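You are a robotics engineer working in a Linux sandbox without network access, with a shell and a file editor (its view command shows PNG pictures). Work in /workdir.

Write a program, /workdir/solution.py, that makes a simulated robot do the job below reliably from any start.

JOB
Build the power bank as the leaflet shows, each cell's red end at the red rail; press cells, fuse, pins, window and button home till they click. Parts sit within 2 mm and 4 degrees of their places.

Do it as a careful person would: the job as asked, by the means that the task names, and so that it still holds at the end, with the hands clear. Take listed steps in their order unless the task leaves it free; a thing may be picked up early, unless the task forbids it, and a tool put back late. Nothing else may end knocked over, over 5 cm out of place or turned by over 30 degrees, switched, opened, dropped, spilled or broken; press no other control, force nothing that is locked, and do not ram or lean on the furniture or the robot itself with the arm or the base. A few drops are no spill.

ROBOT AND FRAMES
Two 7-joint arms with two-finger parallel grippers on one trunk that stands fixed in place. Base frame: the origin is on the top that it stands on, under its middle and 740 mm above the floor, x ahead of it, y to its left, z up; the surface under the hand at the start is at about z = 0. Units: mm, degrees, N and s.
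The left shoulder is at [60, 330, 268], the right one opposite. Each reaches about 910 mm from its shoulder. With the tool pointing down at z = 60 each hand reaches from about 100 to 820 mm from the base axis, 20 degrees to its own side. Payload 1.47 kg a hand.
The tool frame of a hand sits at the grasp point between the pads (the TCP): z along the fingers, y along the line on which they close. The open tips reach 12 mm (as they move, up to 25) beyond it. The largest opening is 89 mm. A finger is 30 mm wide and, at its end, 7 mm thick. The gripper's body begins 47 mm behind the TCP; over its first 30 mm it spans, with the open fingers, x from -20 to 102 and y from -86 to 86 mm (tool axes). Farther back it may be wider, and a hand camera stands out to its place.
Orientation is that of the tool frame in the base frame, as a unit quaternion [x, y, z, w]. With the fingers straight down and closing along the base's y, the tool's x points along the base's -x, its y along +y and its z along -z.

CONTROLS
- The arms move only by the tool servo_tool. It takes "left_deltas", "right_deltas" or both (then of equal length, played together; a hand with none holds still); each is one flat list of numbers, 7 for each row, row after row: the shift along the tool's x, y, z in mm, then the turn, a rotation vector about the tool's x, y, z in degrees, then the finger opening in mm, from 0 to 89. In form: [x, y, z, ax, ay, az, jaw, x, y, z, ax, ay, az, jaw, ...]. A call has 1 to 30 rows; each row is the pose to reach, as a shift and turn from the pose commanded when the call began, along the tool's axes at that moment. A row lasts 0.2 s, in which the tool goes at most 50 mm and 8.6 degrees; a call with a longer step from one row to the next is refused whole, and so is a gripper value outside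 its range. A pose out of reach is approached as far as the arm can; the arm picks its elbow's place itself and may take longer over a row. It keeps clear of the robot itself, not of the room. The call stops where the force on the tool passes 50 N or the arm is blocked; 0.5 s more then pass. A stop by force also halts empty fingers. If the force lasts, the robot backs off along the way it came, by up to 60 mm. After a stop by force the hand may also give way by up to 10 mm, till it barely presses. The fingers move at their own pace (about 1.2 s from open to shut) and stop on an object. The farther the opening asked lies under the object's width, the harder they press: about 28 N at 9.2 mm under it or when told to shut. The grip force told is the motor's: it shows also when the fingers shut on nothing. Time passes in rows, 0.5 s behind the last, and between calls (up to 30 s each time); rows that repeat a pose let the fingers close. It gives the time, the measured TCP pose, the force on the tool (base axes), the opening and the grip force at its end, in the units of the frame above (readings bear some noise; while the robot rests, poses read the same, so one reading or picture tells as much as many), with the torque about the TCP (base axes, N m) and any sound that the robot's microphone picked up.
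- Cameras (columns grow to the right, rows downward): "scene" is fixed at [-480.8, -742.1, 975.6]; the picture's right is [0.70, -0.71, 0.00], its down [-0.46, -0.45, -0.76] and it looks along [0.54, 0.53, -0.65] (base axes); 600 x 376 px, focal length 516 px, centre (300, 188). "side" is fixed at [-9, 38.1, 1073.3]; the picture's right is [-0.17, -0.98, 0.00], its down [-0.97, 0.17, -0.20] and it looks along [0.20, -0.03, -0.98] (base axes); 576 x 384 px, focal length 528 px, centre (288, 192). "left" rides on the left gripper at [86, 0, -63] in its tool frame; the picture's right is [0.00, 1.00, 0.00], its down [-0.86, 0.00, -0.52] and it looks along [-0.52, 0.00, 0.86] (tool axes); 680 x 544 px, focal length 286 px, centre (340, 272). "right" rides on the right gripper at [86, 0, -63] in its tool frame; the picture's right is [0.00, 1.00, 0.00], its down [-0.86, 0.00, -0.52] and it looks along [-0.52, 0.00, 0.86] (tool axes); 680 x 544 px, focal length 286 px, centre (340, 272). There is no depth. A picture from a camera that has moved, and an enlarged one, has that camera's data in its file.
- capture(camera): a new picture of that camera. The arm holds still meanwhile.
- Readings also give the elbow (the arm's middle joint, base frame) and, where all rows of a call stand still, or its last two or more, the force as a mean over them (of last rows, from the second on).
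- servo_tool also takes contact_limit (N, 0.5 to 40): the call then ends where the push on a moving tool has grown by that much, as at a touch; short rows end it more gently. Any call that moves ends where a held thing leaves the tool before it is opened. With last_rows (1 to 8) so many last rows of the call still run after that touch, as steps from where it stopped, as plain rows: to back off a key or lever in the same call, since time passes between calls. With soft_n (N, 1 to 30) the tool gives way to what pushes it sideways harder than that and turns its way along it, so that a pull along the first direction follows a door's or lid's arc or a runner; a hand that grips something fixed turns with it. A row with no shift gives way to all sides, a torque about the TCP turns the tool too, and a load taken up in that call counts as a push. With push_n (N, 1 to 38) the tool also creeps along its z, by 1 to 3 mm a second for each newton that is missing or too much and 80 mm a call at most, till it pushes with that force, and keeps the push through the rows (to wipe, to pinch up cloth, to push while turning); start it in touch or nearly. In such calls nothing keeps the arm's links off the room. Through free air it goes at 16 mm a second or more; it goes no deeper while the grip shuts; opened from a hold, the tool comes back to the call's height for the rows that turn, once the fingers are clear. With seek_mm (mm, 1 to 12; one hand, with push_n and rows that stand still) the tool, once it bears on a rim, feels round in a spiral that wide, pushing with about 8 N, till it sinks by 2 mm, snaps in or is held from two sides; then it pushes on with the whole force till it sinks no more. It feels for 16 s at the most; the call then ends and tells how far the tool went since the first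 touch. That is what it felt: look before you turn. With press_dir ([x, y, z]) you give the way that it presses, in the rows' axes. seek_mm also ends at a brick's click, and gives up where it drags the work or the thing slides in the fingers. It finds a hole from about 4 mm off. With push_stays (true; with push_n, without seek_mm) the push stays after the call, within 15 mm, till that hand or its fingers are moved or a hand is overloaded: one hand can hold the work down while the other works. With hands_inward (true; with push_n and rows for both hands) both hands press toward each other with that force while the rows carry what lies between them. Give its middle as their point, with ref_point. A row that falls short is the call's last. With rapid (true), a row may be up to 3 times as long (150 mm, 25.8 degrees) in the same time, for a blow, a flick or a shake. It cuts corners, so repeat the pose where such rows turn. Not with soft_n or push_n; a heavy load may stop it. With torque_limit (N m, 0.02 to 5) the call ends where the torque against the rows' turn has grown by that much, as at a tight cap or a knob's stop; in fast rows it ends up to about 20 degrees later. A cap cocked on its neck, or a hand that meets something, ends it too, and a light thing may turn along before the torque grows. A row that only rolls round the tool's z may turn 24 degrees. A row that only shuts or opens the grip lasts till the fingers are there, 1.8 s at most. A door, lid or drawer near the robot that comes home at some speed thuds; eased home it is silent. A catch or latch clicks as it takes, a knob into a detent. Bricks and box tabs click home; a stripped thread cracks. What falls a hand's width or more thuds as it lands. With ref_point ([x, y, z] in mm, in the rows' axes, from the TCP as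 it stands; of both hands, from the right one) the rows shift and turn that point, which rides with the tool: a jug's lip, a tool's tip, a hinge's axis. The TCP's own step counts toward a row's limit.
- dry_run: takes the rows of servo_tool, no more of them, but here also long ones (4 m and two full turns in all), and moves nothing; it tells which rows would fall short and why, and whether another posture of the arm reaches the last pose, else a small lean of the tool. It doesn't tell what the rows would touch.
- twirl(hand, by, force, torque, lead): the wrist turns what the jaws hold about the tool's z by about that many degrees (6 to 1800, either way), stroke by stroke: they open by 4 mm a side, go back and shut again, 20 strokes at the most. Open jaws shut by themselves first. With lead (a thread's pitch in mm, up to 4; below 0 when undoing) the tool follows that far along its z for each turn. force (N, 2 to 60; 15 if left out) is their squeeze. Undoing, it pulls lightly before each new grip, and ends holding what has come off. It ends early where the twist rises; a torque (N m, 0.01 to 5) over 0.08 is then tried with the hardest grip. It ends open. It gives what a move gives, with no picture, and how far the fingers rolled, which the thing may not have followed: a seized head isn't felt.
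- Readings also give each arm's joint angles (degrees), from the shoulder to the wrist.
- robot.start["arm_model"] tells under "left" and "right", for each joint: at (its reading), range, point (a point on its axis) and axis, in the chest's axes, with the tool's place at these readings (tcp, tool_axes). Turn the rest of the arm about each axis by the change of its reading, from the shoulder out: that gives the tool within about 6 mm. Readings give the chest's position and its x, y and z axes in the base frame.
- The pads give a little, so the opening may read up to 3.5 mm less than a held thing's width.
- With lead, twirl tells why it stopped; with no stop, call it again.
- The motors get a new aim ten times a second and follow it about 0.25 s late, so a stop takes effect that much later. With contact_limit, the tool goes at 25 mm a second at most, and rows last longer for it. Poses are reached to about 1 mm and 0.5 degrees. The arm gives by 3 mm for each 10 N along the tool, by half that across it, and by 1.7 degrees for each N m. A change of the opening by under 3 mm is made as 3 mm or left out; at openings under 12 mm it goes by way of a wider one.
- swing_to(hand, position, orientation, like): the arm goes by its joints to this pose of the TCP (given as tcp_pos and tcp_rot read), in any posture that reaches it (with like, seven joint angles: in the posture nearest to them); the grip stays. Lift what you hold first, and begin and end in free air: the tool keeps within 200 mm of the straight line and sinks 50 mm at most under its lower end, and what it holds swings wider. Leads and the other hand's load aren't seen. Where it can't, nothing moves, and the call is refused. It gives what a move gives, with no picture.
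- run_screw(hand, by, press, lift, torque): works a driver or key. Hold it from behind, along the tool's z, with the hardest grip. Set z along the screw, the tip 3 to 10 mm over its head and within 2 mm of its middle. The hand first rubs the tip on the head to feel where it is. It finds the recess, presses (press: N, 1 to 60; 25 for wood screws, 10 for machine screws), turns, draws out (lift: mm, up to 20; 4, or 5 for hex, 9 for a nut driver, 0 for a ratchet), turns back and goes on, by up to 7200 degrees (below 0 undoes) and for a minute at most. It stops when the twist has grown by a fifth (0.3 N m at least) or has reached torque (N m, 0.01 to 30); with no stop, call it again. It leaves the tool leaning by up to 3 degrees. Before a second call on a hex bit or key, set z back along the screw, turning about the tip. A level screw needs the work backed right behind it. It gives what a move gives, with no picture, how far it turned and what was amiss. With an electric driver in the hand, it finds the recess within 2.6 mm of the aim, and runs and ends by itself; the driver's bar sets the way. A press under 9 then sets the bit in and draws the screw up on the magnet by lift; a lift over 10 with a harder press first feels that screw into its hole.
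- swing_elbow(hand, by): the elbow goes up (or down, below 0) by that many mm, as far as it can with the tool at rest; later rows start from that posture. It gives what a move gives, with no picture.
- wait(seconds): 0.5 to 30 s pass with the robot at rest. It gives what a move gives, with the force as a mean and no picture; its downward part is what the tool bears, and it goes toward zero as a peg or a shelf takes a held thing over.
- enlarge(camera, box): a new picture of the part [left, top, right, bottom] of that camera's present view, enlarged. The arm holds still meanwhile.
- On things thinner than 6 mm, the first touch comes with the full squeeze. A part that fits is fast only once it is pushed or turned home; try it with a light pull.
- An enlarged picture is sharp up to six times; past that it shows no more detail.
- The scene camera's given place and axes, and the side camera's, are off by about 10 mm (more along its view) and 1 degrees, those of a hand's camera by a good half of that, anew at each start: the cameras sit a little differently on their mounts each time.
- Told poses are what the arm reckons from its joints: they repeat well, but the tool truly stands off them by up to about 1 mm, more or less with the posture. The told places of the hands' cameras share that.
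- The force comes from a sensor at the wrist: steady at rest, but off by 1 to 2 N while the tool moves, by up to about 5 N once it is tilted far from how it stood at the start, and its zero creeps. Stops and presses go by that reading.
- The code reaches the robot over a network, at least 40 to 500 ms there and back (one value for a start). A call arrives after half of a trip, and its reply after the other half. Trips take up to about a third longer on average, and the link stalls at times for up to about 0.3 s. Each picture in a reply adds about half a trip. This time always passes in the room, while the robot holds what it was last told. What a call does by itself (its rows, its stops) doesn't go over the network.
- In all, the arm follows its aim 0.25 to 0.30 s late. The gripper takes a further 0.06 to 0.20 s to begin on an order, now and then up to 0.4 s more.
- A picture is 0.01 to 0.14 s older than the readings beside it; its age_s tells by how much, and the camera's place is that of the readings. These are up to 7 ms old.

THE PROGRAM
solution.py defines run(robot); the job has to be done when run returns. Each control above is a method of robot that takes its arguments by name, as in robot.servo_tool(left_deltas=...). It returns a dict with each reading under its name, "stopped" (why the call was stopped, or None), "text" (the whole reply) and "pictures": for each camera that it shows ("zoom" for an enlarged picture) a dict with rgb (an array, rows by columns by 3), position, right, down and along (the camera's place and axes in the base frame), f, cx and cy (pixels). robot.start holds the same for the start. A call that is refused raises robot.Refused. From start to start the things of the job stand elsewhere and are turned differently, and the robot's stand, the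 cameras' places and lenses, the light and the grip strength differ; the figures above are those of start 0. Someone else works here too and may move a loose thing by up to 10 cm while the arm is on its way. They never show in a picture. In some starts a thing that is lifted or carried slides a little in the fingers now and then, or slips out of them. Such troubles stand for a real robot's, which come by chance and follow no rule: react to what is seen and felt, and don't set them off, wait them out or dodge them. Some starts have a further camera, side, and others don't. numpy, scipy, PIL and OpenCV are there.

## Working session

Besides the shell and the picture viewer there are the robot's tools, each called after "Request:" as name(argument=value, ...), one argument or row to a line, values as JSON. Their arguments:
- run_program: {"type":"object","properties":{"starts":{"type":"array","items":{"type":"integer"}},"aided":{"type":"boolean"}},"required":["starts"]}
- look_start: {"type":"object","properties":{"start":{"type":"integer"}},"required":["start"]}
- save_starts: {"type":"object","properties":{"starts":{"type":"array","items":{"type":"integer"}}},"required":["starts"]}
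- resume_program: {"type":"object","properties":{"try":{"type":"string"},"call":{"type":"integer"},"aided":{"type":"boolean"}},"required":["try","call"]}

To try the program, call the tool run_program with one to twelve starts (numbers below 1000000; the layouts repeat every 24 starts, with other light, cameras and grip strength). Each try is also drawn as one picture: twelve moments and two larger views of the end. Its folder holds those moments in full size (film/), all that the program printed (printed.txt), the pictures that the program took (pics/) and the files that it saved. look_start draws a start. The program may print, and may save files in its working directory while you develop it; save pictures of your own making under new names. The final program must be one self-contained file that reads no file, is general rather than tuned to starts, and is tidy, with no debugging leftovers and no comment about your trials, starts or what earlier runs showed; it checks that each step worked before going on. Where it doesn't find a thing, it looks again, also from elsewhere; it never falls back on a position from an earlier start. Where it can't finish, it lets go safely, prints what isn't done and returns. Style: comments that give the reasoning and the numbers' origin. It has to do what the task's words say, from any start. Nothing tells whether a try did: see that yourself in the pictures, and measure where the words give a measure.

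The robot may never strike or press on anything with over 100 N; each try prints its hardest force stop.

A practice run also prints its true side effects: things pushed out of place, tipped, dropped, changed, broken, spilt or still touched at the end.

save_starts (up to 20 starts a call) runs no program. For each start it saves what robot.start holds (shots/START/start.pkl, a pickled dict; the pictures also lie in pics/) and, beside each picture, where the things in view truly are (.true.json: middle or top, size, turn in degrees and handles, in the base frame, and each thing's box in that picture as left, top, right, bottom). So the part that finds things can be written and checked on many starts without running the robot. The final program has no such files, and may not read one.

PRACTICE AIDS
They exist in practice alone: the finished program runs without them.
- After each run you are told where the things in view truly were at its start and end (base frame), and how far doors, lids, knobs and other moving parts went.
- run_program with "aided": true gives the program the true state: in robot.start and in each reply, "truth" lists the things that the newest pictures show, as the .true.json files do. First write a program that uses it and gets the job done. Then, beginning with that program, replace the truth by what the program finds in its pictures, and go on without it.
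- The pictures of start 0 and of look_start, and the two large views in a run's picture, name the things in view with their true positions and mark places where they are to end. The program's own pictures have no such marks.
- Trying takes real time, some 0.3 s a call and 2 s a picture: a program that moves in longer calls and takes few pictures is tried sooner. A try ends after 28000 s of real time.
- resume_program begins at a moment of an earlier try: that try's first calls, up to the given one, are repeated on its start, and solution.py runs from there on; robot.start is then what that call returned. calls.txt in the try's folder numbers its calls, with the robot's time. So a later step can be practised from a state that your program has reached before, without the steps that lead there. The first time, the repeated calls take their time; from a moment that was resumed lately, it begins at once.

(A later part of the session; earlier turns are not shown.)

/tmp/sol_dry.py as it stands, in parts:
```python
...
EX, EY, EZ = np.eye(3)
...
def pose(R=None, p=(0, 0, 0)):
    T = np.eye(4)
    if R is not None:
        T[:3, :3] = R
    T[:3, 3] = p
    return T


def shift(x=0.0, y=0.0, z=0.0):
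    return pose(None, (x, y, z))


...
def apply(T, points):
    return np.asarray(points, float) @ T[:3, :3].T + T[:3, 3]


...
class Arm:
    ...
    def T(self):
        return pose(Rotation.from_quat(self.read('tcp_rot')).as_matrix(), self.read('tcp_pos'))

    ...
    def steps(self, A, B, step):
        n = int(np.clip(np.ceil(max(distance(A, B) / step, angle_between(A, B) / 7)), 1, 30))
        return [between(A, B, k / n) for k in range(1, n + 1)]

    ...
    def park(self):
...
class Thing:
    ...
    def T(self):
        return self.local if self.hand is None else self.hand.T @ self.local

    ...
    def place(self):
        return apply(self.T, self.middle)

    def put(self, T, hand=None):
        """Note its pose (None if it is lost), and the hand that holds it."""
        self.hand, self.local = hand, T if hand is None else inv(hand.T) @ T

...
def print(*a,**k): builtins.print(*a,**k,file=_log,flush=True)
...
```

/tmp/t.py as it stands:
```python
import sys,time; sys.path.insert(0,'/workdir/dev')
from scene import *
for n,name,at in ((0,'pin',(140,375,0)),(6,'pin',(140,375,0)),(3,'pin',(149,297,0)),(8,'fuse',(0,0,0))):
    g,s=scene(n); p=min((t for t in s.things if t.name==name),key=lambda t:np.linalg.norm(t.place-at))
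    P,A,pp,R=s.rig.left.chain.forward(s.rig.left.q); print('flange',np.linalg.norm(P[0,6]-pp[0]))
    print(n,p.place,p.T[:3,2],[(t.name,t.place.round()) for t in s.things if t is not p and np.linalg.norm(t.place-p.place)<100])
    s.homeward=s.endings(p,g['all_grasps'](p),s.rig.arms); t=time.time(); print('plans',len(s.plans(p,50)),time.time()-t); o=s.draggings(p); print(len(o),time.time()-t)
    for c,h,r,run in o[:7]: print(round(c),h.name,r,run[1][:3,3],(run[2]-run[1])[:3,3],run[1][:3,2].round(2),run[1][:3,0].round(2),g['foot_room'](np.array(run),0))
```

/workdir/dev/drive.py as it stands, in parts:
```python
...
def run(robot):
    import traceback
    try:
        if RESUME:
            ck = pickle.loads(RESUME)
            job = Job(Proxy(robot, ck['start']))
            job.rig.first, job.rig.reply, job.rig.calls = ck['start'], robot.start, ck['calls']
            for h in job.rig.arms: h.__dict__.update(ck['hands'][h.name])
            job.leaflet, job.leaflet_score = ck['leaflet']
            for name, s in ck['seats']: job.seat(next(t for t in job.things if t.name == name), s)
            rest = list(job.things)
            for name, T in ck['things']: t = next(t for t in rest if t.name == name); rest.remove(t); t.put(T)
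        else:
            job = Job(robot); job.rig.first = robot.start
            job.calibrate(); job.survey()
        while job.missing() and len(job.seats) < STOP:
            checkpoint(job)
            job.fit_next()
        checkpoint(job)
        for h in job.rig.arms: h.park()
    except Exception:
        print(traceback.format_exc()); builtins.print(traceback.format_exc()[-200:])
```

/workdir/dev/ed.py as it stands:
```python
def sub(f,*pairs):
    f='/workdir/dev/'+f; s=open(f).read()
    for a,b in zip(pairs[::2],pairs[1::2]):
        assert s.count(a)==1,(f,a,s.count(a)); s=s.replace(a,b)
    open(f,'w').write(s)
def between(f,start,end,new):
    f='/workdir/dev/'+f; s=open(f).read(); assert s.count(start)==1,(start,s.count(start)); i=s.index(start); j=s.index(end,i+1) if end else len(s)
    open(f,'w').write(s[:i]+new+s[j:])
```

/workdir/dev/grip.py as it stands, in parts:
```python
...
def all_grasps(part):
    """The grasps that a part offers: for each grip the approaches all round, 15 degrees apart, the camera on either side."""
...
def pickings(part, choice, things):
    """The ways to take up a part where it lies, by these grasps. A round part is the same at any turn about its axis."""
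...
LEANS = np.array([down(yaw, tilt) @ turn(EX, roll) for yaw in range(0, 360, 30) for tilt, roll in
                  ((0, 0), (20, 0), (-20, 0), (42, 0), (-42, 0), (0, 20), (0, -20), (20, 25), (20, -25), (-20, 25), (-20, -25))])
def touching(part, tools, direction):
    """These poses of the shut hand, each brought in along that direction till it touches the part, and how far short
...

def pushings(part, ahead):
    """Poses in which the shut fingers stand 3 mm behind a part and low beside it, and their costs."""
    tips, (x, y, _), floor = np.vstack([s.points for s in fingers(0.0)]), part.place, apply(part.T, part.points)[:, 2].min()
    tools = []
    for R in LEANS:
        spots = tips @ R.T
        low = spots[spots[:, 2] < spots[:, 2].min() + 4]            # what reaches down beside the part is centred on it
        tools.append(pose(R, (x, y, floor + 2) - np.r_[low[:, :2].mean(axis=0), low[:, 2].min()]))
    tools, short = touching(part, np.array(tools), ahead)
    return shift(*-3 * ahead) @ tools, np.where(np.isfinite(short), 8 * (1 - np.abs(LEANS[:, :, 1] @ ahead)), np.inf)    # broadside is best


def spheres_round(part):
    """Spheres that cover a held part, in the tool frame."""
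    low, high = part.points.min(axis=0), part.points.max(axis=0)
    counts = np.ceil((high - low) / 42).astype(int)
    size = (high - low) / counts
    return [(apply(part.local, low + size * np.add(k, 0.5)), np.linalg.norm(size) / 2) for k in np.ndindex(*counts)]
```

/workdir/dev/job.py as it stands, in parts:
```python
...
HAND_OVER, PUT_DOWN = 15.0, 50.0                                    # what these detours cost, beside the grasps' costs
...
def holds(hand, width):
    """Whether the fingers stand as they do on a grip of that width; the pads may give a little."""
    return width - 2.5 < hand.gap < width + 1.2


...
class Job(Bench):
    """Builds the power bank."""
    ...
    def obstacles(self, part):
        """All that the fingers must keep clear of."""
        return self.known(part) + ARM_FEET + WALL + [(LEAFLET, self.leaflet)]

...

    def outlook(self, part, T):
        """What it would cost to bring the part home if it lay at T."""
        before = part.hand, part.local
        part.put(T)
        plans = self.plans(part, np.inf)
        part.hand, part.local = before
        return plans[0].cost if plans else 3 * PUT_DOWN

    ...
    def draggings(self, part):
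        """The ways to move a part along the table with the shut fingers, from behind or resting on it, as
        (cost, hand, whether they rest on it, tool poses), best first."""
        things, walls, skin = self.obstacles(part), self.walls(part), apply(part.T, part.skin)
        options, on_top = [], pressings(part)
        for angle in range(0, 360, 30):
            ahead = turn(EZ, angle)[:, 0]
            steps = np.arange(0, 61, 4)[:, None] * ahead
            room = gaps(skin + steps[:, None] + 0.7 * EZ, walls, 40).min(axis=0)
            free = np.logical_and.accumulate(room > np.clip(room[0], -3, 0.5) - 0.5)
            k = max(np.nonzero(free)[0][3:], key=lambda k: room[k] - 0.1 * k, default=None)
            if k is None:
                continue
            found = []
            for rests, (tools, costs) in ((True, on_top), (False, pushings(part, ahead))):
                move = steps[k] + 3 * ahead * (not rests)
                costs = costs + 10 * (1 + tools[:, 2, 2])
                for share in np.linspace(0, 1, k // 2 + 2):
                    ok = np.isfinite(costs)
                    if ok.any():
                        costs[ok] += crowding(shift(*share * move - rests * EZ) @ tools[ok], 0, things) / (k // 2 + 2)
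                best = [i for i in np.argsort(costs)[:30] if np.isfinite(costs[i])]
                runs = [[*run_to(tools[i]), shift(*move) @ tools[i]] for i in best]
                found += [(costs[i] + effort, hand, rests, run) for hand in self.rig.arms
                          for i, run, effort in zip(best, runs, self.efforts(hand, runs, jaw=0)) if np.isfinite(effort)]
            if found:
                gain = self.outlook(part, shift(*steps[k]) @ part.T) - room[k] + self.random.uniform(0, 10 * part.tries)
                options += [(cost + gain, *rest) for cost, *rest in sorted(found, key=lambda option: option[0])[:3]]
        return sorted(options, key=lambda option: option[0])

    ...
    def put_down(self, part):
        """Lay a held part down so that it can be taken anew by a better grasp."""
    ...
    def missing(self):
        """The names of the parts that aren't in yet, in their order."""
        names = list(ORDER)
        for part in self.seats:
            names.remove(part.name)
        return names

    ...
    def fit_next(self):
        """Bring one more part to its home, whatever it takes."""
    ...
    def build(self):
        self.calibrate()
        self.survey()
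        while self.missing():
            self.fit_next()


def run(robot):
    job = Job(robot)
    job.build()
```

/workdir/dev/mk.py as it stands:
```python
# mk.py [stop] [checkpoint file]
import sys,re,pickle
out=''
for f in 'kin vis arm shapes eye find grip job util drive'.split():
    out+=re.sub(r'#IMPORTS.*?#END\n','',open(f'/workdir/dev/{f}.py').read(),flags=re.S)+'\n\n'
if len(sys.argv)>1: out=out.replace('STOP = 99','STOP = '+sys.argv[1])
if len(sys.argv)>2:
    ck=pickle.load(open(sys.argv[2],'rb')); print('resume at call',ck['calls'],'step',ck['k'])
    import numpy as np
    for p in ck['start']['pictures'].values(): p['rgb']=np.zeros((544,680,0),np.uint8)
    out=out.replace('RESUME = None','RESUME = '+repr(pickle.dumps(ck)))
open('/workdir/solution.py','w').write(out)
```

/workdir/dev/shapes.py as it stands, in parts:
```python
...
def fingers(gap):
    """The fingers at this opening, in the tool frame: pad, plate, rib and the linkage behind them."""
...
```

View /tmp/a.png

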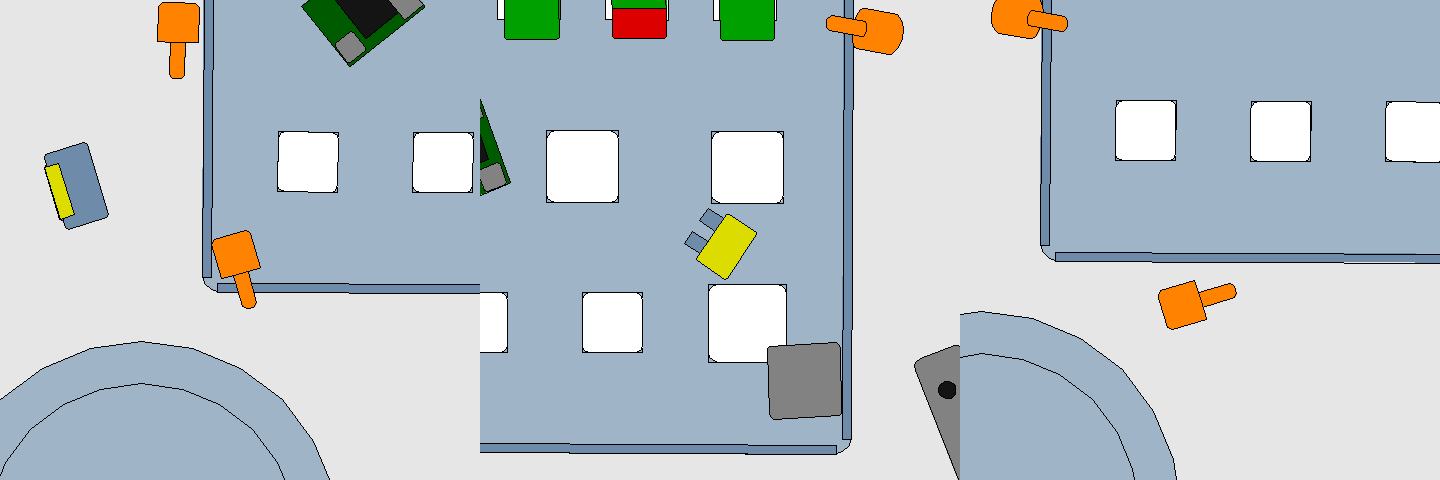

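```bash
cd /workdir/dev; cat > /tmp/e.py <<'E'
import sys; sys.path.insert(0,'/workdir/dev')
from ed import *
between('grip.py','def pushings(part, ahead):','def spheres_round','''def pushings(part, ahead):
    """Poses in which the shut fingers stand 3 mm behind a part, low beside it or just under its middle, and their costs."""
    tips, floor = np.vstack([s.points for s in fingers(0.0)]), apply(part.T, part.points)[:, 2].min()
    tools, costs, across = [], [], np.cross(EZ, ahead)
    for R in LEANS:
        spots, askew = tips @ R.T, 1 - abs(R[:, 1] @ ahead)          # broadside is best, and then need not be centred
        low = spots[spots[:, 2] < spots[:, 2].min() + 4]
        foot = np.r_[low[:, :2].mean(axis=0), low[:, 2].min()]
        for z, aside in [(z, aside) for z in (floor + 1.5, part.place[2] - 1) for aside in (0, -7, 7)[:3 if askew < 0.3 else 1]]:
            tools.append(pose(R, (*part.place[:2], z) + aside * across - foot))
            costs.append(8 * askew + abs(aside) + z - floor)
    tools, short = touching(part, np.array(tools), ahead)
    return shift(*-3 * ahead) @ tools, np.where(np.isfinite(short), costs, np.inf)


''')
sub('job.py','''            k = max(np.nonzero(free)[0][3:], key=lambda k: room[k] - 0.1 * k, default=None)
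''','''            k = min(np.nonzero(free)[0][3::3], key=lambda k: self.awkward(part, shift(*steps[k]) @ part.T) - room[k] + 0.1 * k, default=None)
''','''    def outlook(self, part, T):
''','''    def awkward(self, part, T):
        """What the easiest grasp on the part would cost if it lay at T."""
        before = part.hand, part.local
        part.put(T)
        ways = pickings(part, all_grasps(part), self.obstacles(part))
        part.hand, part.local = before
        return min([w.costs.min() for w in ways] + [2 * PUT_DOWN])

    def outlook(self, part, T):
''','''                gain = self.outlook(part, shift(*steps[k]) @ part.T) - room[k] + self.random.uniform(0, 10 * part.tries)
''','''                T = shift(*steps[k]) @ part.T
                gain = 0.5 * self.outlook(part, T) + self.awkward(part, T) - room[k] + self.random.uniform(0, 10 * part.tries)
''')
E
python3 /tmp/e.py && python3 mk.py; export OMP_NUM_THREADS=1 OPENBLAS_NUM_THREADS=1; sed -i 's/o\[:7\]/o[:5]/' /tmp/t.py; timeout 560 python3 /tmp/t.py | grep -v flange; cat /tmp/dry_all.txt; cat mkx.py
```

```text
0 [140.91 372.72   9.77] [ 0.43  0.89 -0.14] []
plans 0 0.2946739196777344
36 52.42747402191162
40 right True [163.05 376.63  34.7 ] [60.  0.  0.] [-0.48  0.21 -0.85] [ 0.81  0.47 -0.34] [32.15 13.5  66.82]
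41 right True [155.15 381.95  39.48] [60.  0.  0.] [-0.3   0.17 -0.94] [0.5  0.87 0.  ] [16.19  6.04 54.  ]
41 left True [163.05 376.63  34.7 ] [60.  0.  0.] [-0.48  0.21 -0.85] [ 0.81  0.47 -0.34] [32.15 13.5  66.82]
44 left True [163.05 376.63  34.7 ] [51.96 30.    0.  ] [-0.48  0.21 -0.85] [ 0.81  0.47 -0.34] [32.15 13.5  71.56]
46 left True [166.86 376.57  30.74] [51.96 30.    0.  ] [-0.67  0.   -0.74] [-0.74  0.    0.67] [55.61 14.69 72.38]
6 [142.09 379.28   6.82] [-0.6 -0.8 -0. ] [('board', array([234., 407.,   8.]))]
plans 0 0.2591545581817627
36 45.13831281661987
44 right True [159.78 374.93  31.93] [ 31.18 -18.     0.  ] [-0.48  0.21 -0.85] [ 0.81  0.47 -0.34] [29.88 11.01 32.46]
46 left True [159.78 374.93  31.93] [ 31.18 -18.     0.  ] [-0.48  0.21 -0.85] [ 0.81  0.47 -0.34] [29.88 11.01 32.46]
49 left True [156.99 385.21  33.38] [ 31.18 -18.     0.  ] [-0.52 -0.06 -0.85] [-0.47 -0.81  0.34] [37.62  6.95 30.78]
96 right True [159.78 374.93  31.93] [36.  0.  0.] [-0.48  0.21 -0.85] [ 0.81  0.47 -0.34] [29.88 11.01 41.87]
97 left True [159.78 374.93  31.93] [36.  0.  0.] [-0.48  0.21 -0.85] [ 0.81  0.47 -0.34] [29.88 11.01 41.87]
3 [149.66 297.06  10.81] [0.96 0.27 0.  ] [('pin', array([227., 318.,   7.])), ('torch', array([178., 352.,   8.])), ('board', array([238., 256.,  12.]))]
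plans 0 0.34125733375549316
12 21.823211908340454
129 right True [159.58 291.51  41.27] [  0. -60.   0.] [-0.17  0.3  -0.94] [ 0.47 -0.81 -0.34] [17.86  6.02 41.79]
129 right True [165.68 280.84  37.19] [  0. -60.   0.] [-0.42  0.31 -0.85] [0.   0.94 0.34] [41.91 13.92 52.52]
129 left True [165.68 280.84  37.19] [  0. -60.   0.] [-0.42  0.31 -0.85] [-0.   -0.94 -0.34] [41.91 13.92 52.52]
144 right True [166.44 290.4   40.86] [36.  0.  0.] [ 0.    0.34 -0.94] [ 1. -0.  0.] [19.12  6.36 34.53]
145 right True [165.68 291.18  40.95] [ 12.   -20.78   0.  ] [-0.42  0.31 -0.85] [0.   0.94 0.34] [34.87  8.83 27.99]
8 [213.71 104.48   6.6 ] [-0.56 -0.83  0.  ] [('parts tray', array([258., 185.,   8.])), ('cell', array([313.,  95.,  14.])), ('pin', array([284.,  57.,  11.])), ('board', array([244., 192.,  12.])), ('window', array([167.,  76.,  11.]))]
plans 0 0.11395406723022461
9 8.880119323730469
114 right True [209.88 101.85  36.29] [12.   20.78  0.  ] [-0.34  0.   -0.94] [-0.94  0.    0.34] [168.7  156.64 146.44]
114 right True [212.96 100.07  36.24] [12.   20.78  0.  ] [ 0.17 -0.3  -0.94] [-0.47  0.81 -0.34] [61.15 71.27 60.02]
114 right True [213.99 101.85  36.29] [12.   20.78  0.  ] [ 0.34  0.   -0.94] [-0.94  0.   -0.34] [139.27 139.82 125.2 ]
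179 right True [211.93 101.85  33.41] [ 0. 12.  0.] [ 0.  0. -1.] [0. 1. 0.] [117.78 109.05 100.59]
179 right True [211.93  90.85  33.41] [ 0. 12.  0.] [ 0.  0. -1.] [0. 1. 0.] [125.7  117.14 108.33]
2 boa:l69l15p tor:r25 fus:r58h cel:l25 cel:l16 cel:l19 cel:l16 cel:l16 cel:l19 pad:l14 pad:l45 lid:r8 pin:l46h pin:r13 pin:r100r43ph pin:r48h win:l17 but:l14 end:   swings 106 dry 14 t 93 
1 boa:l7r80l14pCNN tor:r27 fus:l58h cel:l18 cel:l20 cel:l18 cel:l18 cel:l16 cel:l16 pad:l15 pad:r54 lid:l9 pin:r71r36ph pin:l93l43ph pin:r68h pin:r47h win:r38 but:l11 end:   swings 127 dry 10 t 111 
4 boa:l19 tor:r19 fus:r63hD cel:r24 cel:l21 cel:l16 cel:l18 cel:r23 cel:l19 pad:l16 pad:r55 lid:l9 pin:l71l42ph pin:r64h pin:r50h pin:l48h win:r36 but:l6 end:   swings 125 dry 9 t 136 
5 boa:l9l16C tor:r19 fus:r17 cel:l34 cel:l20 cel:l17 cel:l18 cel:l19 cel:l16 pad:r53 pad:l15 lid:l9 pin:r41h pin:l63r36ph pin:r58h pin:l71l35ph win:r26 but:r13 end:   swings 121 dry 8 t 144 
7 boa:l10r45l17pCN tor:l26 fus:l79r44ph cel:r21 cel:l21 cel:l17 cel:l16 cel:l18 cel:l16 pad:r54 pad:l17 lid:l9 pin:r42h pin:r44h pin:r46h pin:r49h win:r25 but:l12 end:   swings 132 dry 10 t 113 
9 boa:l16 tor:r23 fus:r17 cel:l20 cel:l19 cel:l16 cel:l16 cel:l18 cel:l16 pad:l16 pad:r55 lid:r8 pin:l56h pin:r74r35ph pin:l44h pin:r78r35phN win:l17 but:l12 end:   swings 112 dry 12 t 124 
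11 boa:l20 tor:r28 fus:r60h cel:r20 cel:r20 cel:l21 cel:r20 cel:r21 cel:l20 pad:r53 pad:l16 lid:r9 pin:r78l35ph pin:r82l37ph pin:r62h pin:l64r36ph win:r33 but:l13 end:   swings 126 dry 3 t 168 
# mkx.py experiment.py : solution.py = library + experiment
import sys,re
out=''
for f in 'kin vis arm shapes eye find grip job util'.split():
    out+=re.sub(r'#IMPORTS.*?#END\n','',open(f'/workdir/dev/{f}.py').read(),flags=re.S)+'\n\n'
open('/workdir/solution.py','w').write(out+open(sys.argv[1]).read())
```

```bash
cd /workdir/dev; cat /tmp/dry_all.txt | tail -n +8; pkill -f dry.py; cat > /tmp/e.py <<'E'
import sys; sys.path.insert(0,'/workdir/dev')
from ed import *
between('job.py','def run(robot):',None,'''def run(robot):
    job = Job(robot)
    try:
        job.build()
    except Failed as failure:
        print(f"Not finished, as {failure}. Not fitted: {', '.join(job.missing())}.")
    finally:
        job.leave()
''')
sub('job.py','''            self.fit_next()

''','''            self.fit_next()

    def leave(self):
        """Lay down what is still held, and take both hands away from the work."""
        for part in 3 * self.things:
            if part.hand and holds(part.hand, self.width):
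                with contextlib.suppress(Failed):
                    self.put_down(part)
        for hand in self.rig.arms:
            with contextlib.suppress(Failed):
                hand.park()

''')
sub('drive.py','''        for h in job.rig.arms: h.park()
''','''        job.leave()
''')
E
python3 /tmp/e.py; python3 mk.py
```

```text
12 boa:l9l17C tor:l29 fus:l74r45ph cel:r20 cel:l26 cel:l21 cel:l16 cel:l15 cel:l18 pad:l16 pad:r54 lid:r8 pin:r68r35ph pin:r42h pin:r50h pin:l72l35ph win:l15 but:r64r46ph end:   swings 115 dry 11 t 163 
```

Request:
run_program(
  starts=[48,54,51,56],
  aided=true,
)

```text
start 48: the program ran to its end; ended at 3873 s after 2229 calls; force stops 0; side effects: none; picture: runs/036_start48/film.png
truly, at the start (base frame, mm): power bank case middle [176.0, -70.0, 13.0], turned 54.0 degrees; socket board middle [267.0, 369.0, 8.0], turned -138.0 degrees; torch module middle [204.0, 199.0, 12.0], turned 125.0 degrees; cell pad middle [224.0, -310.0, 14.0], turned -90.0 degrees; cell pad middle [179.0, -310.0, 14.0], turned -90.0 degrees; power bank lid middle [306.0, -310.0, 18.0], turned -90.0 degrees; flat fuse middle [271.0, 44.0, 3.0], turned 157.0 degrees; round cell middle [222.0, 279.0, 13.0], turned -128.0 degrees; round cell middle [313.0, 239.0, 14.0], turned 90.0 degrees; round cell middle [313.0, 203.0, 14.0], turned -90.0 degrees; round cell middle [313.0, 167.0, 14.0], turned -90.0 degrees; round cell middle [387.0, 154.0, 9.0], turned -1.0 degrees; round cell middle [313.0, 95.0, 14.0], turned -90.0 degrees; corner pin middle [372.0, 375.0, 7.0], turned 74.0 degrees; corner pin middle [140.0, 374.0, 7.0], turned -119.0 degrees; corner pin middle [136.0, 198.0, 7.0], turned 167.0 degrees
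truly, at the end (base frame, mm): power bank case middle [199.0, -74.0, 13.0], turned 43.0 degrees; socket board middle [261.0, -41.0, 11.0], turned 43.0 degrees; torch module middle [232.0, -10.0, 11.0], turned 43.0 degrees; power bank lid middle [199.0, -75.0, 26.0], turned 43.0 degrees; flat fuse middle [243.0, -23.0, 14.0], turned 43.0 degrees; round cell middle [146.0, -123.0, 12.0], turned 43.0 degrees; round cell middle [212.0, -63.0, 12.0], turned 43.0 degrees; round cell middle [163.0, -108.0, 13.0], turned 43.0 degrees; round cell middle [179.0, -93.0, 13.0], turned 43.0 degrees; round cell middle [195.0, -78.0, 13.0], turned 43.0 degrees; round cell middle [228.0, -48.0, 13.0], turned 43.0 degrees; corner pin middle [289.0, -30.0, 16.0], turned -137.0 degrees; corner pin middle [109.0, -119.0, 16.0], turned -166.0 degrees; corner pin middle [147.0, -160.0, 16.0], turned -105.0 degrees; corner pin middle [251.0, 12.0, 15.0], turned -85.0 degrees; display window middle [261.0, -42.0, 31.0], turned 43.0 degrees

start 54: the program ran to its end; ended at 3809 s after 2048 calls; force stops 0; side effects: none; picture: runs/036_start54/film.png
truly, at the start (base frame, mm): power bank case middle [179.0, -65.0, 13.0], turned 91.0 degrees; socket board middle [234.0, 407.0, 8.0], turned -142.0 degrees; torch module middle [384.0, 318.0, 9.0], turned -103.0 degrees; cell pad middle [228.0, -312.0, 14.0], turned -90.0 degrees; cell pad middle [183.0, -312.0, 14.0], turned -90.0 degrees; power bank lid middle [310.0, -312.0, 18.0], turned -90.0 degrees; flat fuse middle [266.0, 157.0, 7.0], turned -73.0 degrees; round cell middle [313.0, 275.0, 14.0], turned -90.0 degrees; round cell middle [308.0, 381.0, 9.0], turned -38.0 degrees; round cell middle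 [313.0, 203.0, 14.0], turned -90.0 degrees; round cell middle [313.0, 167.0, 14.0], turned -90.0 degrees; round cell middle [401.0, 144.0, 9.0], turned -171.0 degrees; round cell middle [313.0, 95.0, 14.0], turned -90.0 degrees; corner pin middle [142.0, 379.0, 7.0], turned 118.0 degrees; corner pin middle [203.0, 204.0, 11.0], turned 20.0 degrees; corner pin middle [160.0, 229.0, 11.0], turned -42.0 degrees
truly, at the end (base frame, mm): power bank case middle [215.0, -64.0, 13.0], turned 91.0 degrees; socket board middle [231.0, 4.0, 11.0], turned 91.0 degrees; torch module middle [189.0, 3.0, 11.0], turned 91.0 degrees; cell pad middle [196.0, -81.0, 25.0], turned 91.0 degrees; cell pad middle [235.0, -79.0, 25.0], turned -89.0 degrees; power bank lid middle [215.0, -65.0, 26.0], turned 91.0 degrees; flat fuse middle [206.0, 3.0, 14.0], turned -89.0 degrees; round cell middle [215.0, -70.0, 13.0], turned 91.0 degrees; round cell middle [216.0, -114.0, 12.0], turned 91.0 degrees; round cell middle [215.0, -47.0, 13.0], turned 90.0 degrees; round cell middle [215.0, -92.0, 12.0], turned 91.0 degrees; round cell middle [216.0, -136.0, 13.0], turned -89.0 degrees; round cell middle [214.0, -25.0, 13.0], turned 91.0 degrees; corner pin middle [188.0, -161.0, 16.0], turned 119.0 degrees; corner pin middle [241.0, 33.0, 16.0], turned -79.0 degrees; corner pin middle [244.0, -160.0, 16.0], turned 169.0 degrees

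start 51: the program ran to its end; ended at 1999 s after 1375 calls; force stops 0; side effects: none; picture: runs/036_start51/film.png
truly, at the start (base frame, mm): power bank case middle [192.0, -67.0, 13.0], turned -105.0 degrees; socket board middle [238.0, 256.0, 12.0], turned 39.0 degrees; torch module middle [178.0, 352.0, 8.0], turned 17.0 degrees; cell pad middle [228.0, -312.0, 14.0], turned -90.0 degrees; cell pad middle [183.0, -312.0, 14.0], turned -90.0 degrees; power bank lid middle [310.0, -312.0, 18.0], turned -90.0 degrees; flat fuse middle [291.0, -34.0, 3.0], turned -92.0 degrees; round cell middle [387.0, 363.0, 9.0], turned -37.0 degrees; round cell middle [275.0, 398.0, 9.0], turned 4.0 degrees; round cell middle [313.0, 203.0, 14.0], turned -90.0 degrees; round cell middle [313.0, 167.0, 14.0], turned -90.0 degrees; round cell middle [313.0, 131.0, 14.0], turned 90.0 degrees; round cell middle [313.0, 95.0, 14.0], turned -90.0 degrees; corner pin middle [227.0, 318.0, 7.0], turned 89.0 degrees; corner pin middle [359.0, 245.0, 11.0], turned 173.0 degrees; corner pin middle [150.0, 297.0, 11.0], turned -52.0 degrees
truly, at the end (base frame, mm): power bank case middle [185.0, -67.0, 13.0], turned -106.0 degrees; socket board middle [150.0, -128.0, 11.0], turned -106.0 degrees; torch module middle [191.0, -139.0, 11.0], turned -106.0 degrees; cell pad middle [209.0, -57.0, 25.0], turned 74.0 degrees; cell pad middle [171.0, -46.0, 25.0], turned -106.0 degrees; power bank lid middle [185.0, -67.0, 26.0], turned -106.0 degrees; flat fuse middle [174.0, -135.0, 14.0], turned -106.0 degrees; round cell middle [205.0, 2.0, 13.0], turned -106.0 degrees; round cell middle [174.0, -105.0, 13.0], turned 74.0 degrees; round cell middle [193.0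, -41.0, 13.0], turned -106.0 degrees; round cell middle [199.0, -20.0, 12.0], turned -106.0 degrees; round cell middle [187.0, -62.0, 12.0], turned -106.0 degrees; round cell middle [181.0, -83.0, 12.0], turned -106.0 degrees; corner pin middle [185.0, 33.0, 16.0], turned 62.0 degrees; corner pin middle [185.0, -168.0, 16.0], turned -71.0 degrees; corner pin middle [131.0, -152.0, 16.0], turned -14.0 degrees
n.py", line 2324, in fit_next
    self.advance()
    ~~~~~~~~~~~~^^
  File "solution.py", line 2297, in advance
    raise Failed(f'no {name} is to be seen')
<run_path>.Failed: no button is to be seen

start 56: the program ran to its end; ended at 1133 s after 636 calls; force stops 0; side effects: none; picture: runs/036_start56/film.png
truly, at the start (base frame, mm): power bank case middle [173.0, -72.0, 13.0], turned 111.0 degrees; socket board middle [243.0, 191.0, 12.0], turned 110.0 degrees; torch module middle [154.0, 349.0, 8.0], turned -47.0 degrees; cell pad middle [228.0, -312.0, 14.0], turned -90.0 degrees; cell pad middle [183.0, -312.0, 14.0], turned -90.0 degrees; power bank lid middle [310.0, -312.0, 18.0], turned -90.0 degrees; flat fuse middle [213.0, 104.0, 7.0], turned -34.0 degrees; round cell middle [280.0, 368.0, 9.0], turned 166.0 degrees; round cell middle [299.0, 257.0, 14.0], turned 90.0 degrees; round cell middle [313.0, 203.0, 14.0], turned -90.0 degrees; round cell middle [313.0, 167.0, 14.0], turned -90.0 degrees; round cell middle [313.0, 131.0, 14.0], turned 90.0 degrees; round cell middle [313.0, 95.0, 14.0], turned -90.0 degrees; corner pin middle [251.0, 296.0, 11.0], turned -147.0 degrees; corner pin middle [390.0, 266.0, 7.0], turned 70.0 degrees; corner pin middle [367.0, 188.0, 11.0], turned -122.0 degrees
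truly, at the end (base frame, mm): power bank case middle [213.0, -80.0, 13.0], turned 87.0 degrees; socket board middle [233.0, -13.0, 11.0], turned 87.0 degrees; torch module middle [191.0, -11.0, 11.0], turned 88.0 degrees; cell pad middle [228.0, -312.0, 14.0], turned -90.0 degrees; cell pad middle [183.0, -312.0, 14.0], turned -90.0 degrees; power bank lid middle [310.0, -312.0, 18.0], turned -90.0 degrees; flat fuse middle [208.0, -12.0, 14.0], turned 87.0 degrees; round cell middle [210.0, -130.0, 19.0], turned 77.0 degrees; round cell middle [299.0, 257.0, 14.0], turned 90.0 degrees; round cell middle [313.0, 203.0, 14.0], turned -90.0 degrees; round cell middle [209.0, -152.0, 13.0], turned 87.0 degrees; round cell middle [384.0, 288.0, 17.0], turned 107.0 degrees; round cell middle [313.0, 95.0, 14.0], turned -90.0 degrees; corner pin middle [251.0, 296.0, 11.0], turned -146.0 degrees; corner pin middle [390.0, 266.0, 7.0], turned 71.0 degrees; corner pin middle [367.0, 188.0, 11.0], turned -118.0 degrees
iled(f"the {self.name} arm was stopped: {reply['stopped']}")
<run_path>.Failed: the left arm was stopped: stopped (left hand): the held thing left the tool; the commanded pose is now the measured one
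```

```bash
cd /workdir; cat dev/sm.py | head -24; python3 dev/sm.py 036 | cut -c1-330
```

```text
# sm.py run... : one line a step
import sys,re,glob
for run in [d for a in sys.argv[1:] for d in sorted(glob.glob(f'/workdir/runs/{a}*'))]:
    log=re.sub(r'np.float64\(([^)]*)\)',r'\1',open(run+'/log.txt').read()); print('#',run.split('/')[-1], re.findall(r'FAILED.*',log.split('==== ')[0]) or '')
    for b in log.split('==== ')[1:]:
        h=b.split(); o=f'{h[0]} {h[1][:3]} c{h[3]}:'; mx=0; n=0
        for l in b.splitlines()[1:]:
            w=l.split(); f=[float(x) for x in re.findall(r'-?\d+\.\d*',l)]
            if not w: continue
            if w[0]=='push': mx=max(mx,f[5]); n+=1; last=f; continue
            if n: o+=f' ({n}:{mx:.0f}N z{last[2]:.1f}'+(f' xy{max(abs(last[0]),abs(last[1])):.0f}' if max(abs(last[0]),abs(last[1]))>1.5 else '')+')'; n=mx=0
            if w[0]=='inspect': o+=f' i{f[0]*100:.0f}'
            elif w[0]=='plan': o+=' '+re.findall(r"'(.)",l)[0].upper()+f'{f[0]:.0f}'
            elif w[0]=='hover' and f[0]<.7: o+=f' hov{f[0]*100:.0f}'
            elif w[0]=='proceed' and w[1]!='install': o+=' '+w[1].upper()
            elif w[0]=='hold' and (f[0]<.55 or f[4]>f[0]+.06): o+=f' hold{f[0]*100:.0f}/{f[4]*100:.0f}[{f[5]:.0f},{f[6]:.0f},{f[7]:.0f}]{w[-1]}'
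            elif w[0]=='case' and (f[0]<.55 or max(abs(f[1]),abs(f[2]))>2.5): o+=f' case{f[0]*100:.0f}[{f[1]:.0f},{f[2]:.0f}]'
            elif w[0]=='set': o+=f' o{f[-1]:.1f}'
            elif w[0]=='home' and f[0]<.72: o+=f' home{f[0]*100:.0f}{w[-1]}'
            elif w[0]=='!!': o+=' *' if "['heard: snap'] None" in l else ' !!'+l[6:150]
            elif w[0] in('FAILED','SLID','gone','Traceback','SWING','MEMORY'): o+=' <'+l[:60].strip()+'>' if w[0]!='SWING' else ''
        print(o[:int(__import__('os').environ.get('W',420))])
# 036_start48 
0 boa c74: i91 L18 i89 i76 R24 hov65 (1:0N z0.3) o3.8
1 tor c174: i93 R77 PUT_DOWN i84 R18 (1:0N z0.3) o3.8
2 fus c238: i97 L102 PUT_DOWN i98 L59 HAND_OVER hold12/72[-8,3,-1]p053 <SLID the fuse has slid in the fingers> hold69/76[5,-6,-1]p054 hold71/78[10,-4,29]p055 (5:19N z1.8) o0.9 home55p056 home34p058 <FAILED the fuse is not at its place> i80 L15 (5:9N z0.7) o3.6 (6:12N z4.9) * (1:9N z1.9)
3 cel c410: i84 R34 hov69 o6.4 home67p075 (6:8N z4.0) * (1:8N z2.3) home61p076
4 cel c472: i86 L19 o6.7 (6:10N z5.0) * (1:8N z3.4)
5 cel c521: i87 L18 o6.9 (6:10N z4.7) * (1:7N z3.5) home69p090
6 cel c565: i84 R22 o6.6 home71p096 (6:10N z4.4) * (1:8N z3.5) home65p097
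7 cel c613: i85 L21 o7.4 (7:8N z3.9) * (1:9N z2.1)
8 cel c660: i95 L16 o6.6 home67p110 (6:9N z4.6) * (1:8N z3.1) home68p111
9 pad c702: i96 R53 o1.9
10 pad c743: i98 L17 o0.9
11 lid c773: i88 R9 (1:1N z0.5) o-0.5
12 pin c807: i100 <gone pin [199.19 374.41   6.89]> i101 <gone pin [103.19 143.85   6.8 ]> i96 L40 HAND_OVER (7:12N z5.2) o4.2 (5:13N z5.8) * (1:9N z2.9)
13 pin c979: i90 L9 <FAILED the pin met something over the case> (7:12N z5.0) o4.1 (5:12N z4.3) * (1:11N z2.3)
14 pin c1072: i100 <gone pin [199.   374.51   6.93]> i101 <gone pin [104.54 140.01   6.86]> i100 <gone pin [201.38 374.96   6.9 ]> i99 R76 PUT_DOWN i101 R40 HAND_OVER (8:12N z4.5) o3.5 (6:12N z6.1) * (1:9N z2.6)
15 pin c1310: i100 <gone pin [200.91 374.65   6.99]> i100 <gone pin [201.7  374.25   6.98]> i100 <gone pin [200.63 374.44   6.92]> i101 <gone pin [200.75 374.73   7.07]> i101 <gone pin [201.15 374.32   6.99]> i101 <gone pin [193.91 404.39   6.7 ]> i101 <gone pin [201.38 375.01   6.88]> i101 <gone pin [201.89 375.71   6.85]> i101
16 win c2142: i77 R19 (5:14N z2.3) * (1:14N z1.3) o0.3
17 but c2178: i97 R9 (1:0N z0.1) o1.1 (4:9N z3.2) * (1:12N z2.3)
18 end c2226:
# 036_start51 
0 boa c76: i80 R19 (1:0N z0.4) o3.9
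1 tor c102: i74 R38 hold76/88[4,-1,3]p031 (3:0N z-0.2) o3.3
2 fus c139: i101 R58 HAND_OVER hold63/70[9,-5,31]p041 (3:7N z0.5) o3.5 (6:11N z7.2) * (1:6N z2.7)
3 cel c207: i82 R59 hov0 <FAILED the cell is not under the hand> <gone cell [274.81 397.6    9.2 ]> i77 L18 o7.2 (6:9N z4.7) * (1:7N z3.1)
4 cel c295: i88 L18 o7.0 (6:9N z4.7) * (1:8N z2.9)
5 cel c339: i89 L19 o7.0 home71p070 (6:9N z5.0) * (1:7N z3.3)
6 cel c382: i91 L18 o6.4 home69p077 (7:10N z3.6) * (1:8N z2.0)
7 cel c427: i90 L15 o7.0 home69p084 (7:9N z4.7) * (1:8N z3.1)
8 cel c469: i81 L22 o7.0 (6:9N z4.3) * (1:8N z3.6)
9 pad c517: i95 L51 o1.7
10 pad c555: i96 L16 hold68/91[-0,4,-2]p102 hold70/89[0,3,-2]p103 o1.5
11 lid c594: i89 R8 (2:7N z0.7) o-0.3
12 pin c632: i100 R73 PUT_DOWN i99 R39 HAND_OVER hold61/67[-8,6,-9]p120 (8:12N z4.3) o3.3 (6:13N z5.9) * (1:9N z2.6)
13 pin c727: i97 R108 PUT_DOWN i98 L40 HAND_OVER hold65/72[-9,7,-9]p134 case52[-0,0] (8:12N z5.1) o4.1 (6:13N z5.6) * (1:9N z2.3)
14 pin c821: i100 R76 PUT_DOWN i101 L40 HAND_OVER (7:11N z5.8) o4.8 (6:13N z6.1) * (1:9N z2.8)
15 pin c917: i96 <gone pin [148.68 237.17  11.64]> i101 <gone pin [148.6 235.5  10.8]> i94 <gone pin [160.19 272.32  11.81]> i96 L129 PUT_DOWN i101 R41 HAND_OVER (8:12N z4.0) o3.0 (7:13N z5.5) * (1:10N z2.1)
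16 win c1170: i92 L32 (7:16N z2.1) * (1:18N z1.2) o0.2
17 but c1204: i90 L12 <FAILED the button has slipped out> !!1221 servo_tool [] stopped in row 1 (left hand): the held thing left the tool; the commanded pose is now the measured one <FAILED the left arm was stopped on its way: stopped in row 1> <FAILED no button is to be seen> <FAILED no button is to be seen> <FAILED no button i
# 036_start54 
0 boa c74: i87 L7 i90 i77 R38 (1:0N z-0.1) o3.4
1 tor c164: i85 L23 (1:0N z0.5) o4.0
2 fus c199: i95 L82 PUT_DOWN i99 R60 HAND_OVER !!239 servo_tool [] stopped in row 1 (right hand): the held thing left the tool; the commanded pose is now the measured one <FAILED the fuse has slipped out> i95 R130 PUT_DOWN i103 R57 HAND_OVER !!314 swing_to ['heard: thud'] stopped (right hand): the held thing left the tool; the c
3 cel c467: i76 L19 o6.8 (6:8N z5.6) * (1:8N z3.0)
4 cel c514: i81 L24 o7.0 (7:9N z3.8) * (1:8N z2.4)
5 cel c559: i94 L17 o6.8 (6:10N z4.1) * (1:7N z2.5)
6 cel c604: i90 L20 hold64/71[-1,1,-15]p105 o6.9 (6:10N z4.2) * (1:8N z3.1)
7 cel c646: i92 L17 !!661 servo_tool [] stopped in row 3 (left hand): the held thing left the tool; the commanded pose is now the measured one <FAILED the cell has slipped out> i88 L19 hold71/78[-1,1,22]p119 o7.0 (6:9N z4.5) * (1:8N z3.0)
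8 cel c742: i94 L15 hold66/75[-2,2,15]p127 o7.7 (6:8N z4.3) * (1:8N z2.4)
9 pad c783: i94 L51 o1.9
10 pad c820: i95 L16 hold86/93[0,2,-2]p139 o1.9
11 lid c852: i89 L9 (1:2N z0.5) o-0.5
12 pin c888: i94 L10 hold70/83[-0,-1,-11]p154 (6:11N z5.4) o4.4 (5:12N z5.8) * (1:9N z2.6)
13 pin c935: i99 <gone pin [173.3  361.07   6.39]> i102 L116 PUT_DOWN i100 R38 HAND_OVER !!1030 servo_tool ['heard: thud'] stopped in row 7 (right hand): the held thing left the tool; the commanded pose is now the measured one <FAILED the right arm was stopped on its way: stopped in row> i96 R28 (7:12N z2.4) o4.6 (5:13N z5.8) * 
14 pin c1105: i101 i88 <gone pin [177.13 358.35   6.89]> i100 R88 PUT_DOWN i100 R39 !!1253 servo_tool [] stopped in row 3 (right hand): the held thing left the tool; the commanded pose is now the measured one HAND_OVER <FAILED the pin has slipped out> i98 L113 PUT_DOWN i101 R41 HAND_OVER hold51/46[-4,-2,23]p215 case54[0,1] (8:12
15 pin c1376: i101 <gone pin [178.82 357.16   6.45]> i101 <gone pin [181.06 356.47   6.49]> i100 <gone pin [197.21 372.87   6.87]> i99 <gone pin [199.32 372.06   7.19]> i101 <gone pin [199.39 371.98   6.89]> i101 <gone pin [171.28 359.49   6.92]> i100 <gone pin [172.37 360.1    7.04]> i99 <gone pin [199.45 372.12   6.95]> i101 <
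16 win c1934: i92 R31 (6:14N z1.1) * (1:17N z0.3) o-0.7 case70[-1,-3]
17 but c1973: i88 L69 PUT_DOWN i97 L47 HAND_OVER hold62/75[4,-3,-7]p313 (2:6N z2.5) * (1:6N z1.4) o0.4
18 end c2044:
# 036_start56 
0 boa c77: i88 L6 i91 i84 L16 (1:0N z0.3) o3.8
1 tor c125: i91 R100 PUT_DOWN i90 L17 (1:0N z0.3) o3.8
2 fus c189: i96 <gone fuse [225.24 125.26   6.9 ]> i97 i96 R102 PUT_DOWN i101 L59 HAND_OVER (6:11N z0.1) o3.1 (6:12N z5.5) * (1:9N z2.6)
3 cel c363: i91 L19 o6.9 (6:10N z5.1) * (1:8N z3.4)
4 cel c413: i80 L23 !!430 servo_tool [] stopped in row 17 (left hand): the held thing left the tool; the commanded pose is now the measured one <FAILED the left arm was stopped on its way: stopped in row 1> i97 L19 <FAILED the cell met something over the case> <FAILED the cell met something over the case> !!545 swing_to ['heard:
```

View /workdir/runs/036_start56/film.png

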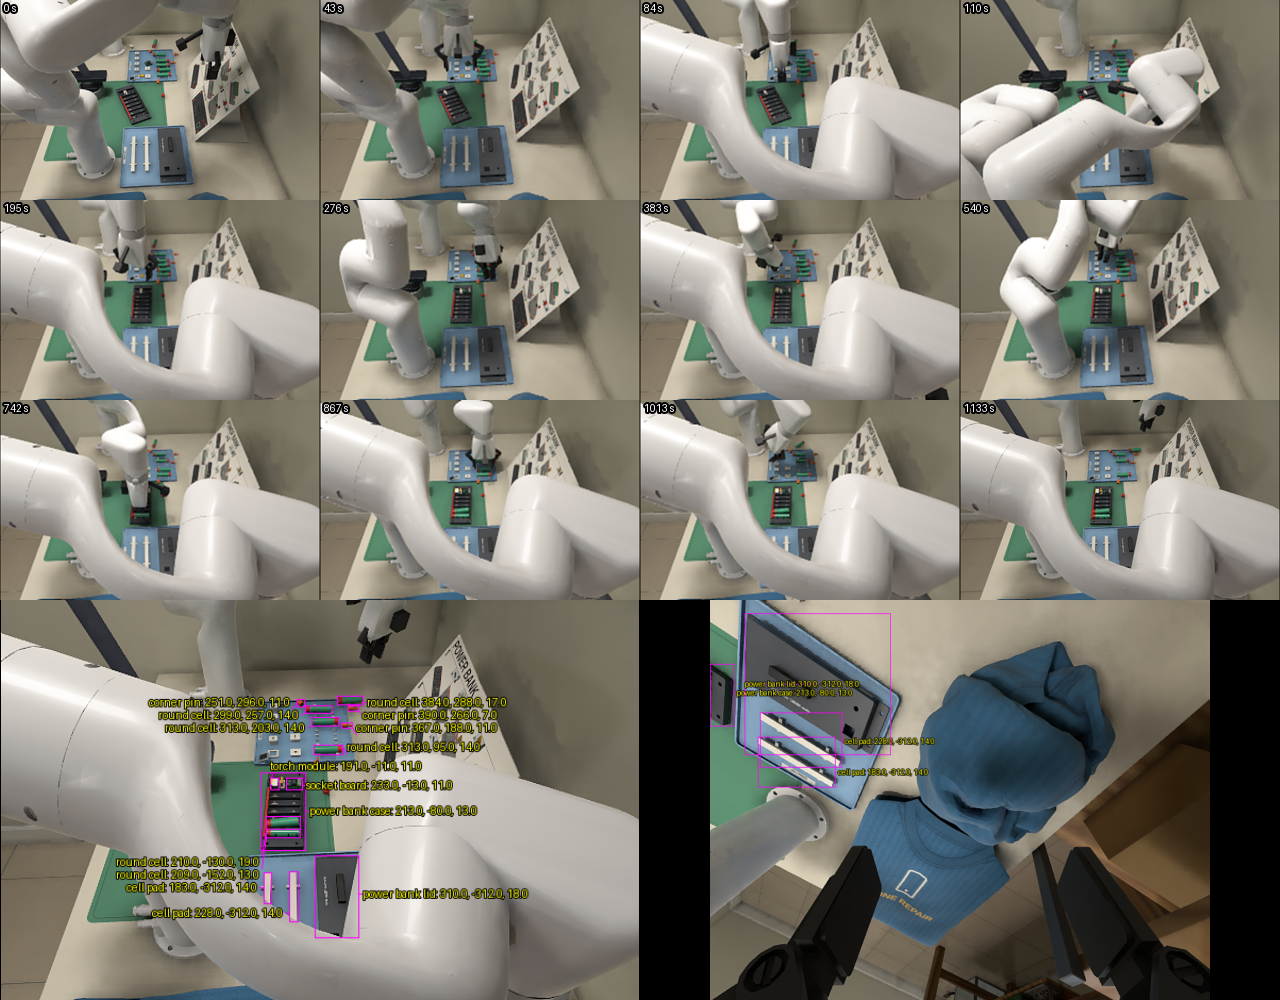

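```bash
cd /workdir; for s in 51 54 56; do echo "## $s"; grep -n "left the tool\|slipped\|thud" runs/036_start$s/log.txt | grep -v "^[0-9]*:FAILED the .* arm was" | cut -c1-170; done; head -5 runs/036_start56/calls.txt | cut -c1-200; echo; n=$(grep -n "!! 430 " runs/036_start56/log.txt | cut -d: -f1); sed -n "$((n-14)),$((n+4))p" runs/036_start56/log.txt | cut -c1-220; grep -c "left the tool" runs/0[23]*/log.txt | grep -v ":0"
```

```text
## 51
813:FAILED the button has slipped out
814:   !! 1221 servo_tool [] stopped in row 1 (left hand): the held thing left the tool; the commanded pose is now the measured one
## 54
158:   !! 239 servo_tool [] stopped in row 1 (right hand): the held thing left the tool; the commanded pose is now the measured one
159:FAILED the fuse has slipped out
185:   !! 314 swing_to ['heard: thud'] stopped (right hand): the held thing left the tool; the commanded pose is now the measured one
199:   !! 361 servo_tool [] stopped in row 3 (left hand): the held thing left the tool; the commanded pose is now the measured one
201:FAILED the fuse has slipped out
405:   !! 661 servo_tool [] stopped in row 3 (left hand): the held thing left the tool; the commanded pose is now the measured one
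407:FAILED the cell has slipped out
628:   !! 1030 servo_tool ['heard: thud'] stopped in row 7 (right hand): the held thing left the tool; the commanded pose is now the measured one
717:   !! 1253 servo_tool [] stopped in row 3 (right hand): the held thing left the tool; the commanded pose is now the measured one
719:FAILED the pin has slipped out
## 56
246:   !! 430 servo_tool [] stopped in row 17 (left hand): the held thing left the tool; the commanded pose is now the measured one
269:   !! 545 swing_to ['heard: thud'] stopped (left hand): the held thing left the tool; the commanded pose is now the measured one
294:   !! 636 swing_to [] stopped (left hand): the held thing left the tool; the commanded pose is now the measured one
327:<run_path>.Failed: the left arm was stopped: stopped (left hand): the held thing left the tool; the commanded pose is now the measured one
1 2.2 s dry_run
2 3.4 s servo_tool
3 5.7 s swing_to
4 7.8 s swing_to
5 14.5 s swing_to

   push [-0.05 -0.11  3.44] [-1.5 -0.5  7.7]
   ease [-0.2  1.6  0. ] [ 0.92  0.18 -1.12] [ 0.3 -1.3  2.9]
case  0.79 [ 0.08  0.39 -0.21  0.02] p077
home cell 0.79 [ 0.02 -0.02  0.87  0.39 -0.26 -0.05] p077
==== 4 cell call 413 clock 756 real 472 cpu 113 rss 267
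settle cell 2 [np.float64(0.77), np.float64(0.76), np.float64(0.8), np.float64(0.79), np.float64(0.8)]
inspect cell 0.8 [280.6  368.72   8.74] [280.99 368.42   9.39] tilt 90.0
plan [(22.6, 'left', 65.0, 10), (24.0, 'left', 65.0, 10), (25.6, 'left', 65.0, 10), (26.6, 'left', 65.0, 2), (26.8, 'left', 65.0, 10)] picks 31 {'left': 29, 'right': 28}
grasp left 65.0 [ 0.  0. 23.] [0. 1. 0.]
hover cell 0.79 [-0.09 -0.77 -0.1  -0.03  0.01  0.01] lean 15.0 p080
approach [0.13 0.58 0.49] #425 783.7 left [288.8, 365.1, 39.7] F [-1.1, -0.6, 0.6] gap 71.6 0.1 
approach [-0.14  0.38  0.26] #426 785.2 left [286.4, 365.9, 31.3] F [-1.2, -0.5, 0.9] gap 71.6 0.0 
closed #427 787.2 left [286.6, 365.9, 31.6] F [-1.3, -0.9, 1.1] gap 65.3 27.1 
proceed install 11.7
   !! 430 servo_tool [] stopped in row 17 (left hand): the held thing left the tool; the commanded pose is now the measured one
FAILED the left arm was stopped on its way: stopped in row 17 (left hand): the held thing left the tool; the commanded pose is now the measured one
settle cell 2 [np.float64(0.91), np.float64(0.91), np.float64(0.97), np.float64(0.96), np.float64(0.97)]
inspect cell 0.97 [313.43 130.67  14.04] [313.39 130.85  14.17] tilt 90.0
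plan [(19.2, 'left', 65.0, 10), (20.3, 'left', 65.0, 10), (20.6, 'left', 65.0, 10), (21.0, 'left', 65.0, 10), (21.7, 'left', 65.0, 10)] picks 56 {'left': 30, 'right': 28}
runs/026_start9/log.txt:3
runs/031_start27/log.txt:2
runs/031_start37/log.txt:2
runs/036_start51/log.txt:2
runs/036_start54/log.txt:8
runs/036_start56/log.txt:7
```

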